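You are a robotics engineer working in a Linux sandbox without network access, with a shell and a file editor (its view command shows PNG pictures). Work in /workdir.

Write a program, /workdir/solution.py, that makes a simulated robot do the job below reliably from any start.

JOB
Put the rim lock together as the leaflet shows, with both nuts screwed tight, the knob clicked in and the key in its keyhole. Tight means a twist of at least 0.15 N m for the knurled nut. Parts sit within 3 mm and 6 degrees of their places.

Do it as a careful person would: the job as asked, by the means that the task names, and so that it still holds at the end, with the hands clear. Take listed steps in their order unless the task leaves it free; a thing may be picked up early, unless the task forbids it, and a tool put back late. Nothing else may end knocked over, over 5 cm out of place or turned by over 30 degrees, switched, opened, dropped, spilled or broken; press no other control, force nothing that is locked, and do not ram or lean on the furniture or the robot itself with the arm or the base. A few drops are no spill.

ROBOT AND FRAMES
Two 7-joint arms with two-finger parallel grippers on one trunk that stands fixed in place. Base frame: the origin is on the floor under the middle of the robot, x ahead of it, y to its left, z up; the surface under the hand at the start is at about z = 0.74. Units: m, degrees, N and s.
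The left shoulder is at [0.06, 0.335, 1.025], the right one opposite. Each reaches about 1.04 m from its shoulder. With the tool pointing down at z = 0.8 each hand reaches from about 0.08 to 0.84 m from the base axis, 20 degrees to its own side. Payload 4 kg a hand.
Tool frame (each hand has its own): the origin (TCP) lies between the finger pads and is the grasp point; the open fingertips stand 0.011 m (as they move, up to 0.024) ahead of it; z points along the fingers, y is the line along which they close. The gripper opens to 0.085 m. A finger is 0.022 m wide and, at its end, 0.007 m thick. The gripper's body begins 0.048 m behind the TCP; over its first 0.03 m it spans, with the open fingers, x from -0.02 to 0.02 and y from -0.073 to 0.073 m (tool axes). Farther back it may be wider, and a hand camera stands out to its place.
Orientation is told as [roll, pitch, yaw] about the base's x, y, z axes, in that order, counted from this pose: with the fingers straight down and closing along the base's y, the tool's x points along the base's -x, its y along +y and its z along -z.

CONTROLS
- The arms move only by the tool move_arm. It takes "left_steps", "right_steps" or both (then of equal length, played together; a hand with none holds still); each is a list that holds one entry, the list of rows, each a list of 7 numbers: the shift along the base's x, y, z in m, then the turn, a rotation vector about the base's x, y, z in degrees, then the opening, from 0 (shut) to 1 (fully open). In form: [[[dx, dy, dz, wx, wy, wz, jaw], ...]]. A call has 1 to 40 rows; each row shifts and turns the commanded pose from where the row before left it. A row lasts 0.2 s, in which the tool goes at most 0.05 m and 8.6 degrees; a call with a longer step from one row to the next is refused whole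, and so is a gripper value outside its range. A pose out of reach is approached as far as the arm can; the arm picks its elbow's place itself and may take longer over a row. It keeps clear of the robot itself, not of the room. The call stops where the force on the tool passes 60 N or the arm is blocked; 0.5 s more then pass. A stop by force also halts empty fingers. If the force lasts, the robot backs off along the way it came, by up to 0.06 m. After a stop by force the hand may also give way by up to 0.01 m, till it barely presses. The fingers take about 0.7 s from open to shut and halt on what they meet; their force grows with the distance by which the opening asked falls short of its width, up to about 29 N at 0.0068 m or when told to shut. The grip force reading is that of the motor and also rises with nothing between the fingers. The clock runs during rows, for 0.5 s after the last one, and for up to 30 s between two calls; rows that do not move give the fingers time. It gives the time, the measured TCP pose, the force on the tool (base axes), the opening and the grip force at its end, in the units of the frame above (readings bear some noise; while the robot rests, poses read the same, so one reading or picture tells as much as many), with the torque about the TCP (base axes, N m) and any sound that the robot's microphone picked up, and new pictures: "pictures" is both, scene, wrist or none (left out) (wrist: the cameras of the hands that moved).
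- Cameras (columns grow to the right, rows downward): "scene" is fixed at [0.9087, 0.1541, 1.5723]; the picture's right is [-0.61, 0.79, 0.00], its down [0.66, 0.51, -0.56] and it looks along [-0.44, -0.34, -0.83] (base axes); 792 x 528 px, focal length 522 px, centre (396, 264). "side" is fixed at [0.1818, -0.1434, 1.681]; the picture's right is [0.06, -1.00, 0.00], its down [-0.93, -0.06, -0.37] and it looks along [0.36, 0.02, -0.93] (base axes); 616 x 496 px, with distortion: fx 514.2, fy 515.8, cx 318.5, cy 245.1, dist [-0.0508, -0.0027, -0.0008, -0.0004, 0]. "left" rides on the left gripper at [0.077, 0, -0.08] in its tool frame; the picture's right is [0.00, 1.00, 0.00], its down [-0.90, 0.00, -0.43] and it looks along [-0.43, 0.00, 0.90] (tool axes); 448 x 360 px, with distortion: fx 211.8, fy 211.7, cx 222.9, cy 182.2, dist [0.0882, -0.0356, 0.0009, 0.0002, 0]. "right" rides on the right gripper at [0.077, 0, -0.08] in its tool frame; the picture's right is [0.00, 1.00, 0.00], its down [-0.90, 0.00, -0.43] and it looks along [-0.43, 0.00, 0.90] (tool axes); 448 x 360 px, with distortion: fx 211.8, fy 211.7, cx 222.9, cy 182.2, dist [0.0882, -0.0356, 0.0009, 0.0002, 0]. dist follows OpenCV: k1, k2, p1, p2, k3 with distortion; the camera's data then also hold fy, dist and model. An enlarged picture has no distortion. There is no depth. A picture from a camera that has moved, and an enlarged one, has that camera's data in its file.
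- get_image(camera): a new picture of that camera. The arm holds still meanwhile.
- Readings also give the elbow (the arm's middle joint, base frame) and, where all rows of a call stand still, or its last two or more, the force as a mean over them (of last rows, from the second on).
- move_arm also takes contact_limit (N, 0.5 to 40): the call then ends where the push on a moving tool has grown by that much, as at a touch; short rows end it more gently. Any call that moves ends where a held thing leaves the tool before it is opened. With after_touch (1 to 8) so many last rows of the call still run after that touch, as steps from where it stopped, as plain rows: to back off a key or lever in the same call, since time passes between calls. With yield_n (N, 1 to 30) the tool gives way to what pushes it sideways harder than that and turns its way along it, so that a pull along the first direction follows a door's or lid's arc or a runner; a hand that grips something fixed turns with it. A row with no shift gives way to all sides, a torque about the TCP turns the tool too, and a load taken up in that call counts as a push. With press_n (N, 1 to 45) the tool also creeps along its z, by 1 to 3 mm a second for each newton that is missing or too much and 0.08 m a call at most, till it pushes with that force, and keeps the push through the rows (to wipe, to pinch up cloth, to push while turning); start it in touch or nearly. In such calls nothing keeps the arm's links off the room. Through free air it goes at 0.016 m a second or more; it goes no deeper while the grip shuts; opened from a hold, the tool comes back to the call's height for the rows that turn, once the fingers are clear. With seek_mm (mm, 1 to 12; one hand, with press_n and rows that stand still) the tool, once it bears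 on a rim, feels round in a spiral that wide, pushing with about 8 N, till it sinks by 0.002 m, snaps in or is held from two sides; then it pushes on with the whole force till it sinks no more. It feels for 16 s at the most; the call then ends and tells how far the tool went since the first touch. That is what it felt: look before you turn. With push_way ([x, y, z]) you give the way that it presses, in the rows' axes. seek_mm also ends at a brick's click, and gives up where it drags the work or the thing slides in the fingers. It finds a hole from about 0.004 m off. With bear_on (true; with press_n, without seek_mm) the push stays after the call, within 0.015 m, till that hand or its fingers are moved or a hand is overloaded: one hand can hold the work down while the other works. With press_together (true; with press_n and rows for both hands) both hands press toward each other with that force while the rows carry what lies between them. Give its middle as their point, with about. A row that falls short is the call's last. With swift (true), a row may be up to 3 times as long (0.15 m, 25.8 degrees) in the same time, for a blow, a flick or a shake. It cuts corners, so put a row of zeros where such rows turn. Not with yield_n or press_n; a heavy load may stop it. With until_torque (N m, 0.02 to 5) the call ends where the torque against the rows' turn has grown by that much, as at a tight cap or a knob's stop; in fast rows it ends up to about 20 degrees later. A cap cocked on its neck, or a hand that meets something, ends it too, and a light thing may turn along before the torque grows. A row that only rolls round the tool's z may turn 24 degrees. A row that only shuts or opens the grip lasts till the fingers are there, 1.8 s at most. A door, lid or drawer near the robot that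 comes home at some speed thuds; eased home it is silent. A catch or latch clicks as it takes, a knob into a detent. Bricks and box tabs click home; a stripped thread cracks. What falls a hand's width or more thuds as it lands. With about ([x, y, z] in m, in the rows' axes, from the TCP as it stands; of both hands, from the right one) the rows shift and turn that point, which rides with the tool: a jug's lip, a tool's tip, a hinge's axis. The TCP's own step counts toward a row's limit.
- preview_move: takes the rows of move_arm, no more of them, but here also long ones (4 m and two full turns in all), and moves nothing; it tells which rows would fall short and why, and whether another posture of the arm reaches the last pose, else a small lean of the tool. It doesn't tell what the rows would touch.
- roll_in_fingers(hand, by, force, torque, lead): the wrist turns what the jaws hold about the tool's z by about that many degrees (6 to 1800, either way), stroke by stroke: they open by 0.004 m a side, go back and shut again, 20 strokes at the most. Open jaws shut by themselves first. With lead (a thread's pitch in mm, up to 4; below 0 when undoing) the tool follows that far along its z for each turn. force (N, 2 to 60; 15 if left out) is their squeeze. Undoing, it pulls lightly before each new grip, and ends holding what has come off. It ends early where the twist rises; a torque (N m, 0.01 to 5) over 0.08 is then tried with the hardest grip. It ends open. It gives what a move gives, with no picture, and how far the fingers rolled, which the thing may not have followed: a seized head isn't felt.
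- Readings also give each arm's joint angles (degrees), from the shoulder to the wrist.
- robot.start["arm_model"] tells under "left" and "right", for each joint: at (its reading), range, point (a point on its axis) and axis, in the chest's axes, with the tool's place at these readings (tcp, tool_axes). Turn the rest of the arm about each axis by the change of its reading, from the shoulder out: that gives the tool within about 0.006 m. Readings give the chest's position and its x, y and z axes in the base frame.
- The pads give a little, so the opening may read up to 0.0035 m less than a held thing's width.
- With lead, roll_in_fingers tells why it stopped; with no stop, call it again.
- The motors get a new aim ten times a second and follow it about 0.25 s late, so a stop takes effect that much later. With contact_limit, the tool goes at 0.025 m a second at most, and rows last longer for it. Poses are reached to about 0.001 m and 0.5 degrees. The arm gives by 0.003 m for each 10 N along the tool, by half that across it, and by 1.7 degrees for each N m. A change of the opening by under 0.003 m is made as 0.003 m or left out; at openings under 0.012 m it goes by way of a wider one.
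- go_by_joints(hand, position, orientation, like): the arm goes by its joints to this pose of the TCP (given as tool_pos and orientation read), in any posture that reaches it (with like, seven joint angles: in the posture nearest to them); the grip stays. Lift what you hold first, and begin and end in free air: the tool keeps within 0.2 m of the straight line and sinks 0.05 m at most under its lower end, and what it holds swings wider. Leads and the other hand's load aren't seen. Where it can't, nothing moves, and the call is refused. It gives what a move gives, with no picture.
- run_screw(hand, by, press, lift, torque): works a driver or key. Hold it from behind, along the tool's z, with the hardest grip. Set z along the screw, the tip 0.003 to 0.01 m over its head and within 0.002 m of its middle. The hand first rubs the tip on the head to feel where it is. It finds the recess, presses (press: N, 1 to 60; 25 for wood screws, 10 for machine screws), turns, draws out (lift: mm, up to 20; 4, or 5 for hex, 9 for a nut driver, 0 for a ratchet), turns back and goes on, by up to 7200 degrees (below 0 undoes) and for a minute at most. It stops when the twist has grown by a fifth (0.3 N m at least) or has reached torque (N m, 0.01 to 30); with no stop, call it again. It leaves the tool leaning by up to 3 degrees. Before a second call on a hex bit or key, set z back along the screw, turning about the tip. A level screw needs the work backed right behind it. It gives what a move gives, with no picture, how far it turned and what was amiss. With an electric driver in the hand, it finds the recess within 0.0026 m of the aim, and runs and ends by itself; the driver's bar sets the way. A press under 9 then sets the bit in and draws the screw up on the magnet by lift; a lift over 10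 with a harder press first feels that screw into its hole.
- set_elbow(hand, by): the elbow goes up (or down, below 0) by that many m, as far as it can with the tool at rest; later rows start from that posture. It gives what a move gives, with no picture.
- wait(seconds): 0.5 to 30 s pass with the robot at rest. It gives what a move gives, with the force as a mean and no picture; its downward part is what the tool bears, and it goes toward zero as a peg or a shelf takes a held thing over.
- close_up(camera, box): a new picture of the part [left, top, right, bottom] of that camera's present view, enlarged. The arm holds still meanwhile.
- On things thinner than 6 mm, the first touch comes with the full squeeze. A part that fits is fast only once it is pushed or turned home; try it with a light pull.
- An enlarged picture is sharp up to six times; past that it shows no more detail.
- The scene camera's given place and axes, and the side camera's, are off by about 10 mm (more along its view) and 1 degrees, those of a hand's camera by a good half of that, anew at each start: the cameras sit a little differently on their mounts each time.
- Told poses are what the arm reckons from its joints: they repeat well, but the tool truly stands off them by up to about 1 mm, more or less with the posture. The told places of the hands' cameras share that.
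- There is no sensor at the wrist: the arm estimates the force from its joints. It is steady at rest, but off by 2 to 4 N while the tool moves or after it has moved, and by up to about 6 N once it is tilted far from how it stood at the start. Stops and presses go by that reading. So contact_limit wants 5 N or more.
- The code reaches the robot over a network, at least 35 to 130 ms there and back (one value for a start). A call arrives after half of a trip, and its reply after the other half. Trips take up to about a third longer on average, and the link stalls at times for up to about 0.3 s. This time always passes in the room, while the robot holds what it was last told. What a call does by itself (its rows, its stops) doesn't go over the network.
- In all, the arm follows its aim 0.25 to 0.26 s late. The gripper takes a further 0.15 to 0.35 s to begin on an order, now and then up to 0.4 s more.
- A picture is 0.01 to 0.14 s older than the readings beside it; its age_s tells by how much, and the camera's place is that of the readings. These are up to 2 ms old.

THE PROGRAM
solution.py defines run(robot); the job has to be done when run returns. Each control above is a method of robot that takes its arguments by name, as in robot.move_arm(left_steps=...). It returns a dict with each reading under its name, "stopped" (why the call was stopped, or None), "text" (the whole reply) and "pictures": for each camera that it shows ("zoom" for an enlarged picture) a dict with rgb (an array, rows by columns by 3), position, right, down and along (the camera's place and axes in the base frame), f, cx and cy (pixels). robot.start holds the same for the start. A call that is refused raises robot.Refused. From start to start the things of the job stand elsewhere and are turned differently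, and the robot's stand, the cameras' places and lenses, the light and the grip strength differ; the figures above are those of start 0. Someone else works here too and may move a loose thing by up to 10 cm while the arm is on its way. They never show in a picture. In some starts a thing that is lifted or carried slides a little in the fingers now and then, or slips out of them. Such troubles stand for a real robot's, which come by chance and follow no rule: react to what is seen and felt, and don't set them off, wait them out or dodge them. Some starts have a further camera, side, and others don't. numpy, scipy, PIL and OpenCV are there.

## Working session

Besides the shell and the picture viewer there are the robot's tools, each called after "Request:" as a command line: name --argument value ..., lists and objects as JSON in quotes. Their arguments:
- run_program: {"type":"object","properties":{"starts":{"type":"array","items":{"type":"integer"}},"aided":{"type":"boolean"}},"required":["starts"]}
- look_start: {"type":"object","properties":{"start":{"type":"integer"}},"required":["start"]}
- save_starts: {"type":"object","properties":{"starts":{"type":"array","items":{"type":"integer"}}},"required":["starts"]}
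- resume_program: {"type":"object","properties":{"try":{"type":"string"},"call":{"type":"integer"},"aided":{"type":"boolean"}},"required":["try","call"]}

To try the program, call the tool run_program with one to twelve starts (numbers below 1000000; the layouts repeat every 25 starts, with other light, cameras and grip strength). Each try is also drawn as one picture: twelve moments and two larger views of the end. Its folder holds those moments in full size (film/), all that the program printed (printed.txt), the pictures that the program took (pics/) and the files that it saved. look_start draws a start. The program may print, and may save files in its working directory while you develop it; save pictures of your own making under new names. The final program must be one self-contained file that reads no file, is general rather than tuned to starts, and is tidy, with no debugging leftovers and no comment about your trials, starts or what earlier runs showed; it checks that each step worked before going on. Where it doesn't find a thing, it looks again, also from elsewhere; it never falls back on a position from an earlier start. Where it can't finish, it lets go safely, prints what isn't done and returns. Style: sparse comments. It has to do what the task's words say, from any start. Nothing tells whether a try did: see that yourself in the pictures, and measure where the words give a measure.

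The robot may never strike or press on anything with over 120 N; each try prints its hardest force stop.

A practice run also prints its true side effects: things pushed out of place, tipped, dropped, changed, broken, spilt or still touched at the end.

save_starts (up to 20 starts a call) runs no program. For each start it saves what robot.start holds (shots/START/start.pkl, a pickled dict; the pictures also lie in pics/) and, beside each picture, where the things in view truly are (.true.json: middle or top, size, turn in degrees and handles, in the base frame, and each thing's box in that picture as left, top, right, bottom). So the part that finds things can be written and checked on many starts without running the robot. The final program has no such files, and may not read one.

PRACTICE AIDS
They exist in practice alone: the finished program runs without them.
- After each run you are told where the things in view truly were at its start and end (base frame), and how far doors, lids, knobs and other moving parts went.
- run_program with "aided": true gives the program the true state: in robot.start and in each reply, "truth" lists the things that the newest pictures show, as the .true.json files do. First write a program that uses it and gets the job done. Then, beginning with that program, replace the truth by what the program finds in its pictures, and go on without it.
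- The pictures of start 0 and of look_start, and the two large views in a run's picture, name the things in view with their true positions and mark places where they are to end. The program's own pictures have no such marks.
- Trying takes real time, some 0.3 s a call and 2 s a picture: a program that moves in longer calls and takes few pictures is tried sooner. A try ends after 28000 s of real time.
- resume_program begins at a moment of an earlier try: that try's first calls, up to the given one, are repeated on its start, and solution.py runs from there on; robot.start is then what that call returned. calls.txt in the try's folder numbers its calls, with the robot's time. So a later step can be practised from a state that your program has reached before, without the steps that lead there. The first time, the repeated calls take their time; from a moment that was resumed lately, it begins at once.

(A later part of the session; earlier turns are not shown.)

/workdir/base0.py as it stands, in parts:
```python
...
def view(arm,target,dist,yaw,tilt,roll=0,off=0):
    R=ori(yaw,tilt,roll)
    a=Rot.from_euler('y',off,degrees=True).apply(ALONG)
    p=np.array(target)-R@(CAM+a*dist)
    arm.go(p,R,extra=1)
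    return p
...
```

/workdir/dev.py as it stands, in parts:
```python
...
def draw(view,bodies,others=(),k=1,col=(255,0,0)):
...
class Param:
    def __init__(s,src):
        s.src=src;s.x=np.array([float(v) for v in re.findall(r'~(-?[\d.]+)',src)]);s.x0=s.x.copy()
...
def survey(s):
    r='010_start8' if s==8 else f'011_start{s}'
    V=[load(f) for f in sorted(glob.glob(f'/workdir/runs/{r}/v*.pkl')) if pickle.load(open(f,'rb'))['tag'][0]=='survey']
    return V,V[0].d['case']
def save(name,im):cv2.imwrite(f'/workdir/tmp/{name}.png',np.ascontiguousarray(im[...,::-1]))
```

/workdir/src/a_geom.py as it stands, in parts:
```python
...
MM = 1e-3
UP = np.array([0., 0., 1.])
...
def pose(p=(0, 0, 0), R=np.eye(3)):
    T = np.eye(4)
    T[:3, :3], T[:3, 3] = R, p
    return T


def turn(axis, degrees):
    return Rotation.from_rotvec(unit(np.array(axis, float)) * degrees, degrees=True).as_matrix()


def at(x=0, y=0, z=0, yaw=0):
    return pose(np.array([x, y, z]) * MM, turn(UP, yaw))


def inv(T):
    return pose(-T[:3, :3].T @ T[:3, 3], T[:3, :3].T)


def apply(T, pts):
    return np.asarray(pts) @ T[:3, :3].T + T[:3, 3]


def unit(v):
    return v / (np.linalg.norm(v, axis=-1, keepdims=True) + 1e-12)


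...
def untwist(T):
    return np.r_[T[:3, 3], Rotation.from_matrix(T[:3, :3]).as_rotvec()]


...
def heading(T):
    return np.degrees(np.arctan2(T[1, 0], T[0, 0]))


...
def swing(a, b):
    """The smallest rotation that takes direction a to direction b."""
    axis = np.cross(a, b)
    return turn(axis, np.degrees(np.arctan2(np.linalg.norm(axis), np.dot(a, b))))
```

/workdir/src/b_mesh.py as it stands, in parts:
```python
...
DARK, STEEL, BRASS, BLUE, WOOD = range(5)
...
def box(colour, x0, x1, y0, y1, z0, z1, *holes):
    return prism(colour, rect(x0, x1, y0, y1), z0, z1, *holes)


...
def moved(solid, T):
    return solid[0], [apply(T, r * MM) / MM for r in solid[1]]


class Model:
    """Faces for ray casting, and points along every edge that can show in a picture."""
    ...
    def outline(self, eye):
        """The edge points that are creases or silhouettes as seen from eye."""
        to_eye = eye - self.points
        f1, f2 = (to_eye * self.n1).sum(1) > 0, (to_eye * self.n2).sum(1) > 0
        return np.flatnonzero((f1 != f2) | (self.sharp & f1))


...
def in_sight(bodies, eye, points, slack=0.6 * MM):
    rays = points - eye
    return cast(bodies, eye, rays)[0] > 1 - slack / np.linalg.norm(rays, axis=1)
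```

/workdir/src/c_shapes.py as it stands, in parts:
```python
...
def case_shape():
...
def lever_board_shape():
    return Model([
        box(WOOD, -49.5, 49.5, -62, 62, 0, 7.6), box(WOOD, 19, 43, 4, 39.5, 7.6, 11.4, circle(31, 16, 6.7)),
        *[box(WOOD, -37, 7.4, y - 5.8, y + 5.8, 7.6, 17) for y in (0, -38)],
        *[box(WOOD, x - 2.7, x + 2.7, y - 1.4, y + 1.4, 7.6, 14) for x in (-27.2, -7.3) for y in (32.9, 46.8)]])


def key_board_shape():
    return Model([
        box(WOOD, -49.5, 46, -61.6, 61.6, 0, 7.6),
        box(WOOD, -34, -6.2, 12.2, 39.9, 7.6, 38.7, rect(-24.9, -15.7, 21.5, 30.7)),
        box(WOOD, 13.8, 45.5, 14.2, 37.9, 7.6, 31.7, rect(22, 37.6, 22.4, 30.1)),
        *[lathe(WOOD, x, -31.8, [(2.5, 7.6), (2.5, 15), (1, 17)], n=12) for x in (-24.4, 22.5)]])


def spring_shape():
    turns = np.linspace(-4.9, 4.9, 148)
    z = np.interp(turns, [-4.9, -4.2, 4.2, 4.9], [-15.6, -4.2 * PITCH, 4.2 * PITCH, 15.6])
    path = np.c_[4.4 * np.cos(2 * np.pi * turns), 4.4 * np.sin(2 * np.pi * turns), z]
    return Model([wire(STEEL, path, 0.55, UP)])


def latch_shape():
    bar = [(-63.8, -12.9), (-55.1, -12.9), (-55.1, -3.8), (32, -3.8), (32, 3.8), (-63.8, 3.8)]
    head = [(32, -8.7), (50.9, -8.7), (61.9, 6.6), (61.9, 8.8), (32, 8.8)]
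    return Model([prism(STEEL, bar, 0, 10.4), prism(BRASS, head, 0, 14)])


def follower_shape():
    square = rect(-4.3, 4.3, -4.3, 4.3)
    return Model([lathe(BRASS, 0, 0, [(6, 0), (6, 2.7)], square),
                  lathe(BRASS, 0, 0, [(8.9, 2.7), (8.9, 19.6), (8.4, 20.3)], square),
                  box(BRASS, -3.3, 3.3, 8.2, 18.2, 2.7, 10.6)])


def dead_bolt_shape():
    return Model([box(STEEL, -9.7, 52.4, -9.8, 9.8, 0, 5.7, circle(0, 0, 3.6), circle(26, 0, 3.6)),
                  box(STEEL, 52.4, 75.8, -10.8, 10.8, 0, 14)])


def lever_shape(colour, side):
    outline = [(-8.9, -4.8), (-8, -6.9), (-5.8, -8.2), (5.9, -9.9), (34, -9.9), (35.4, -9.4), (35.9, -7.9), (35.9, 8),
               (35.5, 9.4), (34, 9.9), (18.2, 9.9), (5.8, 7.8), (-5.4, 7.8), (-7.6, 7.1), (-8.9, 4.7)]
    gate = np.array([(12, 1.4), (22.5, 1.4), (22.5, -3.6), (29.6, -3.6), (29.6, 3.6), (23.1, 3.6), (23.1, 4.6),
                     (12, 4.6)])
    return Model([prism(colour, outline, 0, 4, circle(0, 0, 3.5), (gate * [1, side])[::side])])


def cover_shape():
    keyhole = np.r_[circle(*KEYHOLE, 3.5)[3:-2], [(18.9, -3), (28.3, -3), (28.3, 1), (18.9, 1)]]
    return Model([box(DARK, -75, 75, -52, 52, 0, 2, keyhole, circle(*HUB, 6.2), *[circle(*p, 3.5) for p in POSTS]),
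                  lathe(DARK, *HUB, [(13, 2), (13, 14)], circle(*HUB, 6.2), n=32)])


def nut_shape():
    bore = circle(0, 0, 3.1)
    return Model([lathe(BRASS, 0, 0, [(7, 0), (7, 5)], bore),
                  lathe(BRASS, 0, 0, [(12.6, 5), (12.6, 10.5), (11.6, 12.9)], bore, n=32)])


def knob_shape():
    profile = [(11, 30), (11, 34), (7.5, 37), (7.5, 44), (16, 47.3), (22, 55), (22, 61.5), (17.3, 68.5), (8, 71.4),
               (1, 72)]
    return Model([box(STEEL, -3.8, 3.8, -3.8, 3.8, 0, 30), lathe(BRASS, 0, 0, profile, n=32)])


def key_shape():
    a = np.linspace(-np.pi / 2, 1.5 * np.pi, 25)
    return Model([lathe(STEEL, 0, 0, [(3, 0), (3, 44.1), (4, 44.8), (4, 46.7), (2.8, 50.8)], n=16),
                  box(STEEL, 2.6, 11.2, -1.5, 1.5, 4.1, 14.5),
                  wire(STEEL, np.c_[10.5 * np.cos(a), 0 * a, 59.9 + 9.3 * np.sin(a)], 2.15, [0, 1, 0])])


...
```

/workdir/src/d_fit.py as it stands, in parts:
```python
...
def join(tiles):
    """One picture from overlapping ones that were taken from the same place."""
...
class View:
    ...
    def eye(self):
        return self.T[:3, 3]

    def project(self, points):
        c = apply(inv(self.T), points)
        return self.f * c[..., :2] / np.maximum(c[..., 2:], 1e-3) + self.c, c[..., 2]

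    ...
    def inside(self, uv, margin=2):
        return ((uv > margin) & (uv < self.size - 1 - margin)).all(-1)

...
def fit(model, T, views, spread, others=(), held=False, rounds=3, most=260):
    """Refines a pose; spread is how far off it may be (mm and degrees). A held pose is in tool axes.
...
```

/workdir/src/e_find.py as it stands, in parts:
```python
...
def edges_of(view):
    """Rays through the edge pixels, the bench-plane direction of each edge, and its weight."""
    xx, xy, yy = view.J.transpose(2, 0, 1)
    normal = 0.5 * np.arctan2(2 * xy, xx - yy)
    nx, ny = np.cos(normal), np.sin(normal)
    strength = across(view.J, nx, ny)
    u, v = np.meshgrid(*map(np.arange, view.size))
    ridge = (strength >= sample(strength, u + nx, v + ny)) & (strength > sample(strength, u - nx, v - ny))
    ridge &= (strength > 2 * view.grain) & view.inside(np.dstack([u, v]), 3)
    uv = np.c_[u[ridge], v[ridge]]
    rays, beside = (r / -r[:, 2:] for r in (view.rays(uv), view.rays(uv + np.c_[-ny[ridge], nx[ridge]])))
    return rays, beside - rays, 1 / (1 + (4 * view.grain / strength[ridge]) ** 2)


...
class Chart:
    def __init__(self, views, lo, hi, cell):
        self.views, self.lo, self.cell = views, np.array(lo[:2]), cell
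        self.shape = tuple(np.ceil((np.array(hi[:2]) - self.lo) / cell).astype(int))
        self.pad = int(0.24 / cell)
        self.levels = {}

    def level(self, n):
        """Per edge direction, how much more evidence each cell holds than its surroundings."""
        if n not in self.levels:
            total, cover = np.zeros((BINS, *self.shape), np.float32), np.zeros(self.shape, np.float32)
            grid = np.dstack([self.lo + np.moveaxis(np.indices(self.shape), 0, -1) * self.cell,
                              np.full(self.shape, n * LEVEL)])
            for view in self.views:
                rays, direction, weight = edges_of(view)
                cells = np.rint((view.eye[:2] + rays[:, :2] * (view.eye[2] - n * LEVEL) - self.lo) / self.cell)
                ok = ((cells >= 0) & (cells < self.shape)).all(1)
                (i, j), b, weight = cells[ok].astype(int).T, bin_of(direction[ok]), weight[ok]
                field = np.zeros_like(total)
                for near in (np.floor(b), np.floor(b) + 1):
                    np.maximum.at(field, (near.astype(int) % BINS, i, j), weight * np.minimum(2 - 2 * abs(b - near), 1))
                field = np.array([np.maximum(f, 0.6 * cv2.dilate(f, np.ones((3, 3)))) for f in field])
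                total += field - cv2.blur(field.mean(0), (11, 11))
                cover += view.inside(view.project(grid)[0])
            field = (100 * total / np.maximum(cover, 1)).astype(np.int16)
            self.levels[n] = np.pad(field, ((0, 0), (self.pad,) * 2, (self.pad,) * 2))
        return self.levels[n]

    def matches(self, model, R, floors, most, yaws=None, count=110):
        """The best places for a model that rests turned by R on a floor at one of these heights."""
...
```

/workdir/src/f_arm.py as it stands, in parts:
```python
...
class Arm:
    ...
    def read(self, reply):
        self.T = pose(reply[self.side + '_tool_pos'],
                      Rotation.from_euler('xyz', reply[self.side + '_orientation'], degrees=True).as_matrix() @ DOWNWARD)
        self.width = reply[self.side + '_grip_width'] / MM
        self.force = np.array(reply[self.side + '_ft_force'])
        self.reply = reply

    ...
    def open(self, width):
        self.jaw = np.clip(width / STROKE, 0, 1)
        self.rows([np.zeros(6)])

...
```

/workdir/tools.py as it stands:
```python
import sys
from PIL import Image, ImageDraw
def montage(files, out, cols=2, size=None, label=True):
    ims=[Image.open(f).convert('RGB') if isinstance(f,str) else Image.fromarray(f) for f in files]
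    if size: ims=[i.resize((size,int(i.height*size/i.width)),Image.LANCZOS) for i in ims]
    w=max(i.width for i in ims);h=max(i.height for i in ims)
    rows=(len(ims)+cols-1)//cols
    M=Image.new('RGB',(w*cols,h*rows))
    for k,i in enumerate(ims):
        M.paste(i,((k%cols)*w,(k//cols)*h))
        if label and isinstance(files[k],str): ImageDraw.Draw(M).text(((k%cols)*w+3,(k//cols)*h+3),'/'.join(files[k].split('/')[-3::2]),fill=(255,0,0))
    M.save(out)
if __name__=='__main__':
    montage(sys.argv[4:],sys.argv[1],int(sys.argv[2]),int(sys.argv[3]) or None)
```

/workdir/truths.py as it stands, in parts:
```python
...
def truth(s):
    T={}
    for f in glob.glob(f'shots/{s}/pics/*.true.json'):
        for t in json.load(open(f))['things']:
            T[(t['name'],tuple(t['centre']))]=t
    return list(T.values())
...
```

```bash
cd /workdir; cat truths.py; python3 - <<'E'
import re
p='src/c_shapes.py';s=open(p).read()
s=s.replace('''def spring_shape():''','''def leaflet_shape():
    """The lowest row of its panels."""
    panels = [box(WOOD, x0, x1, 7.5, 93, 0, 0.3) for x0, x1 in ((-201, -99), (-99, 53), (53, 201))]
    return Model([moved(s, pose(R=turn([1, 0, 0], 62))) for s in [box(WOOD, -210, 210, 0, 94, -0.3, 0), *panels]], 3)


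def spring_shape():''')
open(p,'w').write(s)
p='src/e_find.py';s=open(p).read()
s=s.replace('''    return rays, beside - rays, 1 / (1 + (4 * view.grain / strength[ridge]) ** 2)
''','''    return uv, rays, beside - rays, 1 / (1 + (4 * view.grain / strength[ridge]) ** 2)


def fresh_edges(view, known):
    """The edges that the known things do not account for."""
    edges = edges_of(view)
    mask = np.zeros(view.size[::-1], np.uint8)
    for model, T in known:
        points = apply(T, model.points[model.outline(apply(inv(T), view.eye))])
        points = points[view.inside(view.project(points)[0])]
        u, v = np.rint(view.project(points[in_sight(known, view.eye, points)])[0]).astype(int).T
        mask[v, u] = 1
    reach = int(1.1 * MM * view.f / (view.eye[2] - 0.74) + 0.5)
    mask = cv2.dilate(mask, cv2.getStructuringElement(cv2.MORPH_ELLIPSE, (2 * reach + 1,) * 2))
    keep = mask[edges[0][:, 1], edges[0][:, 0]] == 0
    return [e[keep] for e in edges[1:]]
''')
s=s.replace('''def __init__(self, views, lo, hi, cell):
        self.views, self.lo, self.cell = views, np.array(lo[:2]), cell
''','''def __init__(self, views, lo, hi, cell, known=()):
        self.views, self.lo, self.cell = views, np.array(lo[:2]), cell
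        self.edges = [fresh_edges(view, known) for view in views]
''')
s=s.replace('''            for view in self.views:
                rays, direction, weight = edges_of(view)
''','''            for view, (rays, direction, weight) in zip(self.views, self.edges):
''')
open(p,'w').write(s)
E
cat > tmp/t.py <<'E'
from dev import *
import time
L=leaflet_shape();cs=case_shape();lb=lever_board_shape();kb=key_board_shape()
for s in range(12):
    V,C=survey(s);V=V[:6];t0=time.time()
    P=apply(C,np.array([[-380,90,0],[380,320,0]])*MM)
    ch=Chart(V,P.min(0),P.max(0),3*MM)
    M=ch.matches(L,np.eye(3),[.74],3,heading(C)+np.arange(-12,13),300)
    F=[fit(L,T,V,(3,3,1,.5,.3,.7)) for _,T in M]
    print(s,'%.1f'%(time.time()-t0),[(round(float(m[0]),2),round(float(f[1]),2),apply(inv(C),f[0][:3,3]).round(3)*1e3,round(heading(inv(C)@f[0]),1)) for m,f in zip(M,F)])
    for m,u in((lb,-176),(kb,165.3),(cs,0)):
        T,sc=fit(m,C@at(u),V,(2,2,1,.5,.5,.7));print('    ',round(sc,2),untwist(inv(C)@T)*np.repeat([1e3,57.3],3))
E
./py tmp/t.py | sed 's/np.float64//g;s/array//g'
```

```text
import json,glob,sys,pickle
names=['latch bolt','latch spring','follower','dead bolt','brass lever','blued lever','lock cover','door key','knurled nut','door knob']
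def truth(s):
    T={}
    for f in glob.glob(f'shots/{s}/pics/*.true.json'):
        for t in json.load(open(f))['things']:
            T[(t['name'],tuple(t['centre']))]=t
    return list(T.values())
if __name__=='__main__':
  S=sorted(int(d.split('/')[1]) for d in glob.glob('shots/*'))
  for n in names:
    print(n)
    for s in S:
        for t in truth(s):
            if t['name']==n: print('  ',s,t['centre'],t['yaw'],t['tilt'],t['foot_top_z'],t['size'] if s==0 else '')
  for s in S:
    st=pickle.load(open(f'shots/{s}/start.pkl','rb'))
    print(s,st['left_tool_pos'],st['left_orientation'],st['right_tool_pos'],st['right_orientation'],st['chest position'],st['chest axes'][0],{k:(v['rgb'].shape[:2],round(v['f'])) for k,v in st['pictures'].items()})
0 1.2 [(0.43, 0.35, ([ 42., 101.,   0.]), (-0.0)), (0.41, 0.37, ([-62., 101.,   0.]), (0.0)), (0.4, 0.37, ([-48., 101.,   0.]), (0.1))]
     0.49 [-175.018    0.089    0.224   -0.265   -0.393    0.484]
     0.68 [165.16    0.609  -0.328   0.381   0.314  -0.045]
     0.67 [ 0.258  0.374 -0.173  0.196 -0.118  0.126]
1 1.1 [(0.42, 0.34, ([-55., 101.,   1.]), (0.0)), (0.42, 0.33, ([ 54., 101.,   1.]), (0.1)), (0.41, 0.35, ([-39., 101.,   1.]), (0.0))]
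     0.46 [-174.846   -0.45    -0.666   -0.51    -0.633    0.628]
     0.53 [165.067   0.229  -0.554  -0.125   0.072   0.062]
     0.58 [ 0.064  0.069 -0.031 -0.29   0.272  0.194]
2 1.2 [(0.35, 0.29, ([ 45., 101.,   0.]), (-0.4)), (0.34, 0.27, ([-86., 101.,   0.]), (-0.1)), (0.34, 0.3, ([-56., 101.,  -0.]), (-0.2))]
     0.41 [-174.809    0.105   -1.646    0.064   -0.294   -0.316]
     0.45 [165.071  -1.445   0.467   0.1     0.49   -0.242]
     0.44 [-0.162  0.16   0.99   1.208  0.244 -0.264]
3 1.2 [(0.39, 0.33, ([ 48., 101.,  -0.]), (-0.0)), (0.39, 0.37, ([-28., 101.,   0.]), (-0.0)), (0.38, 0.33, ([-97., 101.,   0.]), (0.1))]
     0.59 [-174.171   -0.051   -0.588   -0.636    0.383    0.238]
     0.53 [166.171   0.044  -0.895   0.008   0.321  -0.062]
     0.68 [ 0.721 -0.078 -0.606 -0.328  0.379  0.019]
4 1.2 [(0.4, 0.31, ([ 53., 101.,   0.]), (0.2)), (0.38, 0.32, ([ 33., 101.,   0.]), (-0.0)), (0.37, 0.33, ([ 16., 100.,   1.]), (0.1))]
     0.46 [-175.448   -0.761    1.293   -0.214   -0.229   -0.094]
     0.48 [165.278  -0.499  -0.683   0.009   0.217   0.735]
     0.47 [ 0.243 -0.363  0.427  0.098  0.008  0.515]
5 1.2 [(0.35, 0.18, ([50., 89.,  1.]), (4.2)), (0.33, 0.19, ([-107.,   75.,   -1.]), (3.2)), (0.33, 0.19, ([-90.,  76.,  -1.]), (3.2))]
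     0.54 [-174.235    0.42    -2.014   -0.703   -1.415    0.346]
     0.65 [165.632   1.64   -1.062   0.457   0.181   0.33 ]
     0.6 [ 0.365  1.082 -0.425 -0.06   0.657 -0.091]
6 1.2 [(0.36, 0.24, ([ 56., 106.,  -1.]), (2.8)), (0.35, 0.23, ([ 19., 104.,  -0.]), (2.8)), (0.35, 0.26, ([ 45., 103.,   0.]), (0.2))]
     0.49 [-175.521    2.488   -1.444    0.007    1.389    0.108]
     0.49 [165.304   1.941  -1.216   0.182   0.298  -0.125]
     0.52 [ 0.094  1.998 -1.015 -0.198 -0.098  0.122]
7 1.2 [(0.34, 0.25, ([ 55., 101.,   1.]), (0.1)), (0.32, 0.24, ([-89., 100.,   1.]), (0.2)), (0.32, 0.24, ([ 15., 101.,   1.]), (0.1))]
     0.55 [-174.492    0.112   -1.526    0.745   -0.204    0.206]
     0.51 [165.181   0.236   0.421   0.641   0.261   0.565]
     0.6 [ 0.511 -0.139 -0.613  0.355  0.228  0.361]
8 1.5 [(0.41, 0.31, ([ 53., 101.,  -0.]), (-0.0)), (0.41, 0.3, ([ 42., 101.,   1.]), (0.0)), (0.4, 0.33, ([-58., 101.,   0.]), (-0.1))]
     0.52 [-174.972   -0.544    0.217   -0.244    0.038    0.101]
     0.48 [165.611   0.071  -0.358  -0.047   0.252   0.071]
     0.58 [ 0.539 -0.44  -0.42  -0.034 -0.121 -0.059]
9 1.3 [(0.43, 0.33, ([ 46., 101.,   0.]), (0.1)), (0.42, 0.37, ([-52., 101.,   0.]), (0.1)), (0.4, 0.34, ([ 16., 100.,   1.]), (0.0))]
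     0.62 [-174.679   -0.29     0.305   -0.344   -0.149    0.012]
     0.73 [165.083  -0.175   0.313   0.097   0.037   0.098]
     0.68 [ 0.085 -0.082  0.316  0.587  0.18   0.218]
10 1.2 [(0.38, 0.26, ([ 44., 100.,   1.]), (0.6)), (0.37, 0.25, ([ 53., 101.,  -0.]), (0.7)), (0.36, 0.27, ([-59., 100.,  -0.]), (0.8))]
     0.53 [-174.279   -3.128   -0.784   -0.022   -0.076    0.793]
     0.49 [165.305   0.938   0.399   0.438   0.156   0.741]
     0.52 [ 0.653 -1.534 -0.31  -0.266 -0.287  0.658]
11 1.5 [(0.48, 0.67, ([-42., 148.,   1.]), (0.2)), (0.36, 0.52, ([-154.,  149.,   -2.]), (0.4)), (0.35, 0.58, ([-192.,  147.,    0.]), (0.1))]
     0.5 [-174.897   -0.041   -0.157   -0.26     0.625    0.082]
     0.55 [165.314  -0.561  -0.577   0.      0.402  -0.016]
     0.64 [-0.017 -0.449 -0.349 -0.426  0.372 -0.095]
```

```bash
cd /workdir; python3 - <<'E'
p='src/c_shapes.py';s=open(p).read()
old=s[s.index('def leaflet_shape'):s.index('def spring_shape')]
s=s.replace(old,'''def leaflet_shape():
    """Its foot, and the lowest row of its panels."""
    panels = [(-210, 210, 0, 94), (-201, -99, 7.5, 60), (53, 201, 7.5, 60), (85, 163, 14, 76)]
    return Model([moved(box(WOOD, *p, -0.2, 0), pose(R=turn([1, 0, 0], 62))) for p in panels], 3)


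''')
open(p,'w').write(s)
E
cat > tmp/t.py <<'E'
from dev import *
import time
def mk(panels):return Model([moved(box(WOOD, *p, -0.2, 0), pose(R=turn([1, 0, 0], 62))) for p in panels], 3)
L=mk([(-210,210,0,94),(-201,201,7.5,7.6),(-99,-98.9,7.5,93),(53,53.1,7.5,93),(-201,-200.9,7.5,93),(201,201.1,7.5,93),(85,163,14,76)])
ims=[]
for s in range(12):
    V,C=survey(s);V=[V[i] for i in(1,2,5,6)];t0=time.time()
    P=apply(C,np.array([[-380,100,0],[380,320,0]])*MM)
    ch=Chart(V,P.min(0),P.max(0),3*MM)
    M=ch.matches(L,np.eye(3),[.74],4,heading(C)+np.arange(-12,13),300)
    F=[fit(L,T,V,(3,3,1,.5,.3,.7)) for _,T in M]
    print(s,'%.1f'%(time.time()-t0),[(round(float(m[0]),2),round(float(f[1]),2),apply(inv(C),f[0][:3,3]).round(3)*1e3,round(heading(inv(C)@f[0]),1)) for m,f in zip(M,F)])
    ims.append(cv2.resize(draw(V[3],[(L,F[0][0])]),(520,520),interpolation=cv2.INTER_AREA))
save('m',np.vstack([np.hstack(ims[:3]),np.hstack(ims[3:6])]))
E
./py tmp/t.py | sed 's/np.float64//g;s/array//g'
```

```text
0 1.2 [(0.51, 0.69, ([  2., 209.,   2.]), (-4.2)), (0.35, 0.63, ([-146.,  221.,    2.]), (-4.6)), (0.35, 0.37, ([-132.,  165.,   -2.]), (0.1)), (0.35, 0.36, ([-160.,  165.,   -2.]), (0.1))]
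1 0.9 [(0.41, 0.66, ([-54., 203.,   3.]), (-1.2)), (0.35, 0.64, ([-22., 203.,   3.]), (-1.3)), (0.34, 0.52, ([-87., 204.,   1.]), (-0.6)), (0.3, 0.57, ([-36., 203.,   3.]), (-1.3))]
2 1.2 [(0.39, 0.65, ([  3., 192.,  -0.]), (-3.7)), (0.32, 0.57, ([ 13., 191.,   1.]), (-3.6)), (0.32, 0.49, ([-31., 193.,   0.]), (-3.6)), (0.3, 0.55, ([ 37., 189.,   1.]), (-3.6))]
3 1.1 [(0.48, 0.76, ([-32., 202.,   5.]), (-8.1)), (0.41, 0.7, ([ -3., 198.,   5.]), (-8.1)), (0.37, 0.7, ([-23., 200.,   5.]), (-8.1)), (0.36, 0.54, ([-66., 207.,   3.]), (-7.6))]
4 1.1 [(0.48, 0.57, ([-95., 183.,   0.]), (0.7)), (0.46, 0.64, ([-94., 181.,   3.]), (0.6)), (0.37, 0.41, ([-64., 177.,  -1.]), (0.4)), (0.35, 0.43, ([-94., 165.,  -4.]), (0.0))]
5 1.2 [(0.45, 0.67, ([-96., 137.,   3.]), (3.9)), (0.37, 0.54, ([-87., 138.,   3.]), (3.9)), (0.36, 0.44, ([-55., 237.,   0.]), (4.0)), (0.35, 0.48, ([-64., 140.,  -1.]), (4.0))]
6 1.2 [(0.48, 0.68, ([ 19., 172.,   5.]), (3.7)), (0.36, 0.32, ([-135.,  167.,   -2.]), (-0.2)), (0.35, 0.44, ([-18., 171.,  -0.]), (3.6)), (0.34, 0.45, ([ 28., 174.,  -1.]), (3.6))]
7 1.4 [(0.44, 0.43, ([-92., 170.,   3.]), (-4.7)), (0.38, 0.32, ([-95., 164.,  -0.]), (-1.6)), (0.36, 0.35, ([-125.,  163.,   -0.]), (0.1)), (0.34, 0.37, ([ 61., 164.,   0.]), (0.2))]
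8 1.3 [(0.49, 0.66, ([ -7., 210.,   3.]), (-0.5)), (0.36, 0.55, ([ 21., 210.,   2.]), (-0.5)), (0.35, 0.57, ([  2., 210.,   2.]), (-0.4)), (0.34, 0.49, ([-118.,  211.,    2.]), (-0.6))]
9 1.1 [(0.48, 0.7, ([ -3., 201.,   3.]), (6.1)), (0.38, 0.65, ([ 29., 205.,   3.]), (6.1)), (0.37, 0.58, ([-115.,  189.,    4.]), (6.1)), (0.35, 0.62, ([-35., 198.,   4.]), (6.6))]
10 1.0 [(0.41, 0.68, ([-20., 201.,  -1.]), (0.7)), (0.37, 0.61, ([ 12., 201.,   0.]), (0.6)), (0.33, 0.34, ([-21., 163.,  -0.]), (0.9)), (0.32, 0.58, ([ -1., 201.,   0.]), (0.6))]
11 1.2 [(0.52, 0.56, ([-42., 143.,  -1.]), (0.2)), (0.35, 0.36, ([-12., 143.,   1.]), (-0.2)), (0.35, 0.37, ([-75., 143.,   3.]), (0.4)), (0.33, 0.42, ([-33., 143.,  -1.]), (0.2))]
```

```bash
cd /workdir; python3 - <<'E'
p='src/c_shapes.py';s=open(p).read()
old=s[s.index('def leaflet_shape'):s.index('def spring_shape')]
s=s.replace(old,'''def leaflet_shape():
    """Its foot, and the lowest row of its panels."""
    lines = [(-210, 210, 0, 94), (-201, 201, 7.5, 7.6), (85, 163, 14, 76)]
    lines += [(x, x + 0.1, 7.5, 93) for x in (-201, -99, 53, 201)]
    return Model([moved(box(WOOD, *b, -0.2, 0), pose(R=turn([1, 0, 0], 62))) for b in lines], 3)


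''')
open(p,'w').write(s)
E
cat > tmp/t.py <<'E'
from dev import *
import time
from truths import truth
cs=case_shape();lb=lever_board_shape();kb=key_board_shape()
S={'lock cover':(cover_shape(),[(0,0,1)],None),'door knob':(knob_shape(),[(.95,0,.31),(0,0,1)],None),'latch bolt':(latch_shape(),[(0,0,1)],None),'dead bolt':(dead_bolt_shape(),[(0,0,1)],None),
'knurled nut':(nut_shape(),[(0,0,1)],[0]),'follower':(follower_shape(),[(0,0,1),(.95,-.32,0),(-.95,-.32,0)],None),'latch spring':(spring_shape(),[(1,0,0)],np.arange(0,180,7.5))}
for s in map(int,sys.argv[1:]):
    V,C=survey(s);V=V[:6];t0=time.time()
    known=[(cs,C),(lb,C@at(-175)),(kb,C@at(165.3)),(lever_shape(BRASS,1),C@at(-203,-38,17)),(lever_shape(BLUE,-1),C@at(-203,0,17)),(key_shape(),C@at(191,26,8)@pose(R=turn([0,1,0],4)))]
    P=apply(C,np.array([[-300,-270,0],[330,170,0]])*MM)
    print('start',s)
    for n,(m,ups,yaws) in S.items():
        if n in('lock cover','knurled nut'):ch=Chart(V,P.min(0),P.max(0),1.25*MM,known)
        M=[(sc,T,k) for k,up in enumerate(ups) for sc,T in ch.matches(m,swing(unit(np.array(up,float)),UP),[.74,.748],4,yaws)]
        M.sort(key=lambda x:-x[0]);M=M[:4]
        tr=[np.array(t['centre']) for t in truth(s) if t['name']==n]
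        F=[fit(m,T,V,(1.5,1.5,1.5,3,3,4),known) for _,T,_ in M]
        print('  %-13s'%n,'  '.join('%.2f %.2f r%d %s'%(a[0],f[1],a[2],'*' if min([np.linalg.norm(apply(f[0],m.centre)-c) for c in tr]+[9])<.005 else ' ') for a,f in zip(M,F)))
        for f in F[:len(tr)]:known.append((m,f[0]))
    print('%.1f'%(time.time()-t0))
E
./py tmp/t.py 0 1 2 3 4 5 > tmp/o1 & ./py tmp/t.py 6 7 8 9 10 11 > tmp/o2; wait; cat tmp/o1 tmp/o2
```

```text
start 0
  lock cover    0.63 0.77 r0 *  0.29 0.35 r0    0.28 0.31 r0    0.27 0.34 r0  
  door knob     0.31 0.55 r0 *  0.20 0.24 r1    0.20 0.22 r1    0.19 0.20 r1  
  latch bolt    0.65 0.82 r0 *  0.45 0.55 r0    0.37 0.35 r0    0.37 0.45 r0  
  dead bolt     0.61 0.73 r0 *  0.34 0.40 r0    0.33 0.39 r0    0.32 0.45 r0  
  knurled nut   0.68 0.82 r0 *  0.53 0.70 r0 *  0.27 0.22 r0    0.26 0.26 r0  
  follower      0.46 0.67 r0 *  0.43 0.53 r0    0.41 0.47 r0    0.36 0.25 r1  
  latch spring  0.31 0.55 r0 *  0.28 0.16 r0    0.26 0.27 r0    0.25 0.20 r0  
13.5
start 1
  lock cover    0.63 0.68 r0 *  0.27 0.32 r0    0.26 0.24 r0    0.25 0.39 r0  
  door knob     0.30 0.65 r0 *  0.20 0.19 r1    0.20 0.17 r1    0.20 0.24 r1  
  latch bolt    0.57 0.77 r0 *  0.41 0.15 r0    0.40 0.42 r0    0.40 0.27 r0  
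  dead bolt     0.67 0.68 r0 *  0.39 0.35 r0    0.38 0.33 r0    0.37 0.33 r0  
  knurled nut   0.57 0.66 r0 *  0.52 0.60 r0 *  0.26 0.27 r0    0.26 0.29 r0  
  follower      0.41 0.59 r0 *  0.41 0.46 r0    0.37 0.22 r1    0.37 0.24 r2  
  latch spring  0.38 0.51 r0 *  0.30 0.25 r0    0.29 0.29 r0    0.25 0.27 r0  
13.0
start 2
  lock cover    0.57 0.59 r0 *  0.28 0.20 r0    0.26 0.26 r0    0.24 0.27 r0  
  door knob     0.37 0.58 r0 *  0.21 0.24 r1    0.21 0.23 r1    0.21 0.30 r0  
  latch bolt    0.61 0.64 r0 *  0.44 0.53 r0    0.40 0.34 r0    0.40 0.24 r0  
  dead bolt     0.62 0.70 r0 *  0.33 0.36 r0    0.33 0.30 r0    0.33 0.41 r0  
  knurled nut   0.52 0.57 r0 *  0.40 0.43 r0 *  0.26 0.23 r0    0.24 0.25 r0  
  follower      0.42 0.63 r0 *  0.41 0.56 r0    0.41 0.57 r0    0.40 0.54 r0  
  latch spring  0.35 0.47 r0 *  0.29 0.18 r0    0.26 0.21 r0    0.26 0.20 r0  
13.9
start 3
  lock cover    0.73 0.82 r0 *  0.32 0.18 r0    0.30 0.47 r0    0.27 0.20 r0  
  door knob     0.40 0.63 r0 *  0.29 0.23 r1    0.23 0.19 r0    0.23 0.23 r1  
  latch bolt    0.59 0.71 r0 *  0.46 0.35 r0    0.43 0.25 r0    0.42 0.38 r0  
  dead bolt     0.53 0.61 r0 *  0.34 0.28 r0    0.33 0.30 r0    0.31 0.29 r0  
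  knurled nut   0.54 0.70 r0 *  0.47 0.69 r0 *  0.28 0.31 r0    0.26 0.31 r0  
  follower      0.48 0.76 r0 *  0.42 0.59 r0    0.40 0.34 r2    0.39 0.35 r1  
  latch spring  0.37 0.62 r0    0.29 0.25 r0    0.28 0.33 r0    0.27 0.19 r0  
13.6
start 4
  lock cover    0.54 0.66 r0 *  0.30 0.28 r0    0.29 0.21 r0    0.27 0.21 r0  
  door knob     0.31 0.52 r0 *  0.26 0.25 r1    0.20 0.22 r1    0.19 0.26 r1  
  latch bolt    0.62 0.67 r0 *  0.40 0.37 r0    0.39 0.32 r0    0.39 0.17 r0  
  dead bolt     0.62 0.63 r0 *  0.40 0.34 r0    0.37 0.33 r0    0.36 0.47 r0  
  knurled nut   0.51 0.51 r0 *  0.46 0.45 r0    0.24 0.25 r0    0.22 0.20 r0  
  follower      0.38 0.27 r2    0.38 0.24 r1    0.37 0.25 r1    0.36 0.23 r1  
  latch spring  0.32 0.40 r0    0.27 0.19 r0    0.24 0.15 r0    0.24 0.18 r0  
12.2
start 5
  lock cover    0.69 0.74 r0 *  0.29 0.25 r0    0.28 0.41 r0    0.28 0.15 r0  
  door knob     0.55 0.61 r1 *  0.26 0.27 r1    0.25 0.19 r0    0.24 0.22 r1  
  latch bolt    0.67 0.76 r0 *  0.50 0.56 r0    0.47 0.31 r0    0.47 0.62 r0  
  dead bolt     0.59 0.72 r0 *  0.41 0.45 r0    0.39 0.42 r0    0.38 0.38 r0  
  knurled nut   0.52 0.67 r0 *  0.49 0.61 r0 *  0.24 0.27 r0    0.24 0.25 r0  
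  follower      0.57 0.68 r2 *  0.45 0.56 r1    0.44 0.45 r1 *  0.41 0.37 r2  
  latch spring  0.39 0.21 r0    0.38 0.23 r0    0.38 0.25 r0    0.37 0.33 r0  
13.7
start 6
  lock cover    0.60 0.62 r0 *  0.30 0.25 r0    0.27 0.20 r0    0.27 0.29 r0  
  door knob     0.43 0.56 r0 *  0.26 0.24 r1    0.26 0.26 r0    0.22 0.24 r1  
  latch bolt    0.74 0.72 r0 *  0.50 0.45 r0    0.42 0.49 r0    0.39 0.38 r0  
  dead bolt     0.60 0.70 r0 *  0.34 0.34 r0    0.32 0.34 r0    0.30 0.15 r0  
  knurled nut   0.57 0.57 r0    0.53 0.60 r0 *  0.25 0.22 r0    0.23 0.44 r0  
  follower      0.38 0.55 r0 *  0.38 0.42 r2    0.36 0.33 r2    0.36 0.51 r0  
  latch spring  0.31 0.47 r0 *  0.26 0.15 r0    0.24 0.25 r0    0.24 0.20 r0  
14.3
start 7
  lock cover    0.68 0.74 r0 *  0.29 0.30 r0    0.28 0.22 r0    0.28 0.21 r0  
  door knob     0.32 0.49 r0 *  0.23 0.15 r0    0.23 0.20 r1    0.22 0.21 r1  
  latch bolt    0.57 0.69 r0 *  0.43 0.52 r0    0.43 0.36 r0    0.42 0.25 r0  
  dead bolt     0.57 0.73 r0 *  0.38 0.60 r0    0.36 0.45 r0    0.36 0.44 r0  
  knurled nut   0.65 0.73 r0 *  0.37 0.54 r0 *  0.30 0.32 r0    0.26 0.32 r0  
  follower      0.52 0.70 r0    0.52 0.67 r0    0.51 0.73 r0    0.39 0.22 r1  
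  latch spring  0.32 0.56 r0 *  0.29 0.16 r0    0.29 0.25 r0    0.29 0.23 r0  
13.2
start 8
  lock cover    0.64 0.77 r0 *  0.27 0.13 r0    0.27 0.22 r0    0.26 0.27 r0  
  door knob     0.33 0.56 r0 *  0.25 0.36 r0    0.24 0.17 r1    0.23 0.25 r0  
  latch bolt    0.55 0.60 r0 *  0.40 0.35 r0    0.40 0.39 r0    0.39 0.40 r0  
  dead bolt     0.61 0.66 r0 *  0.33 0.41 r0    0.32 0.31 r0    0.32 0.36 r0  
  knurled nut   0.53 0.56 r0 *  0.51 0.64 r0 *  0.24 0.24 r0    0.24 0.24 r0  
  follower      0.45 0.45 r0    0.45 0.56 r0    0.43 0.58 r0    0.36 0.27 r2  
  latch spring  0.31 0.56 r0 *  0.27 0.25 r0    0.26 0.22 r0    0.25 0.18 r0  
14.6
start 9
  lock cover    0.69 0.79 r0 *  0.29 0.43 r0    0.28 0.21 r0    0.28 0.21 r0  
  door knob     0.39 0.59 r0 *  0.26 0.25 r1    0.22 0.19 r0    0.21 0.22 r0  
  latch bolt    0.57 0.80 r0 *  0.48 0.38 r0    0.48 0.52 r0    0.46 0.35 r0  
  dead bolt     0.60 0.79 r0 *  0.38 0.38 r0    0.36 0.43 r0    0.36 0.44 r0  
  knurled nut   0.54 0.69 r0 *  0.47 0.49 r0 *  0.27 0.31 r0    0.26 0.26 r0  
  follower      0.46 0.75 r0 *  0.44 0.52 r0    0.39 0.21 r2    0.39 0.23 r1  
  latch spring  0.29 0.47 r0    0.29 0.28 r0    0.26 0.23 r0    0.25 0.18 r0  
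14.2
start 10
  lock cover    0.58 0.61 r0 *  0.28 0.21 r0    0.27 0.26 r0    0.26 0.37 r0  
  door knob     0.33 0.53 r0 *  0.20 0.21 r1    0.20 0.29 r0    0.19 0.23 r1  
  latch bolt    0.59 0.60 r0 *  0.41 0.27 r0    0.41 0.47 r0    0.40 0.43 r0  
  dead bolt     0.56 0.68 r0 *  0.36 0.29 r0    0.35 0.28 r0    0.33 0.32 r0  
  knurled nut   0.70 0.73 r0 *  0.46 0.56 r0 *  0.25 0.27 r0    0.23 0.18 r0  
  follower      0.48 0.59 r0 *  0.44 0.53 r0    0.39 0.54 r0    0.37 0.24 r1  
  latch spring  0.37 0.55 r0 *  0.29 0.18 r0    0.27 0.19 r0    0.26 0.27 r0  
13.4
start 11
  lock cover    0.67 0.78 r0 *  0.33 0.30 r0    0.27 0.35 r0    0.26 0.19 r0  
  door knob     0.40 0.60 r0 *  0.23 0.27 r1    0.23 0.19 r0    0.23 0.28 r0  
  latch bolt    0.59 0.70 r0 *  0.49 0.46 r0    0.48 0.52 r0    0.47 0.24 r0  
  dead bolt     0.59 0.75 r0 *  0.41 0.38 r0    0.39 0.37 r0    0.39 0.34 r0  
  knurled nut   0.62 0.74 r0 *  0.50 0.52 r0 *  0.25 0.27 r0    0.23 0.25 r0  
  follower      0.43 0.68 r0 *  0.40 0.51 r0    0.40 0.43 r2    0.40 0.45 r1  
  latch spring  0.41 0.25 r0    0.41 0.22 r0    0.38 0.23 r0    0.38 0.23 r0  
13.6
```

```bash
cd /workdir; cat > tmp/t.py <<'E'
from dev import *
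import time
from truths import truth
cs=case_shape();lb=lever_board_shape();kb=key_board_shape()
S={'lock cover':(cover_shape(),[(0,0,1)],None),'door knob':(knob_shape(),[(.95,0,.31),(0,0,1)],None),'latch bolt':(latch_shape(),[(0,0,1)],None),'dead bolt':(dead_bolt_shape(),[(0,0,1)],None),
'knurled nut':(nut_shape(),[(0,0,1)],[0]),'follower':(follower_shape(),[(0,0,1),(.95,-.32,0),(-.95,-.32,0)],None),'latch spring':(spring_shape(),[(1,0,0)],np.arange(0,180,7.5))}
rows=[]
def crop(V,m,T,txt):
    c=apply(T,m.centre);v=min(V,key=lambda v:np.linalg.norm(v.eye-c));u=v.project(c)[0]
    out=[]
    for im in (v.rgb,draw(v,[(m,T)])):
        out.append(cv2.resize(cv2.getRectSubPix(im,(90,90),tuple(u)),(150,150)))
    cv2.putText(out[0],txt,(2,12),0,.45,(255,0,0));return np.hstack(out)
for s in map(int,sys.argv[2:]):
    V,C=survey(s);V=V[:6];t0=time.time()
    known=[(cs,C),(lb,C@at(-175)),(kb,C@at(165.3)),(lever_shape(BRASS,1),C@at(-203,-38,17)),(lever_shape(BLUE,-1),C@at(-203,0,17)),(key_shape(),C@at(191,26,8)@pose(R=turn([0,1,0],4)))]
    P=apply(C,np.array([[-300,-270,0],[330,170,0]])*MM)
    for n,(m,ups,yaws) in S.items():
        if n in('lock cover','knurled nut'):ch=Chart(V,P.min(0),P.max(0),1.25*MM,known)
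        M=[(sc,T,k) for k,up in enumerate(ups) for sc,T in ch.matches(m,swing(unit(np.array(up,float)),UP),[.74,.748],5,yaws)]
        M.sort(key=lambda x:-x[0]);M=M[:5]
        F=[fit(m,T,V,(1.5,1.5,1.5,3,3,4),known) for _,T,_ in M]
        if n in('follower','latch spring'):rows.append(np.hstack([crop(V,m,f[0],'%d %.2f %.2f'%(s,a[0],f[1])) for a,f in zip(M,F)]))
        for f in F[:1+(n=='knurled nut')]:known.append((m,f[0]))
save(sys.argv[1],np.vstack(rows))
E
./py tmp/t.py a 4 5 > tmp/o1 & ./py tmp/t.py b 8 11 > tmp/o2; wait; cat tmp/o1 tmp/o2; ./py -c "
import cv2,numpy as np
cv2.imwrite('tmp/m.png',np.vstack([cv2.imread('tmp/a.png'),cv2.imread('tmp/b.png')]))"
```

```text
(no output)
```

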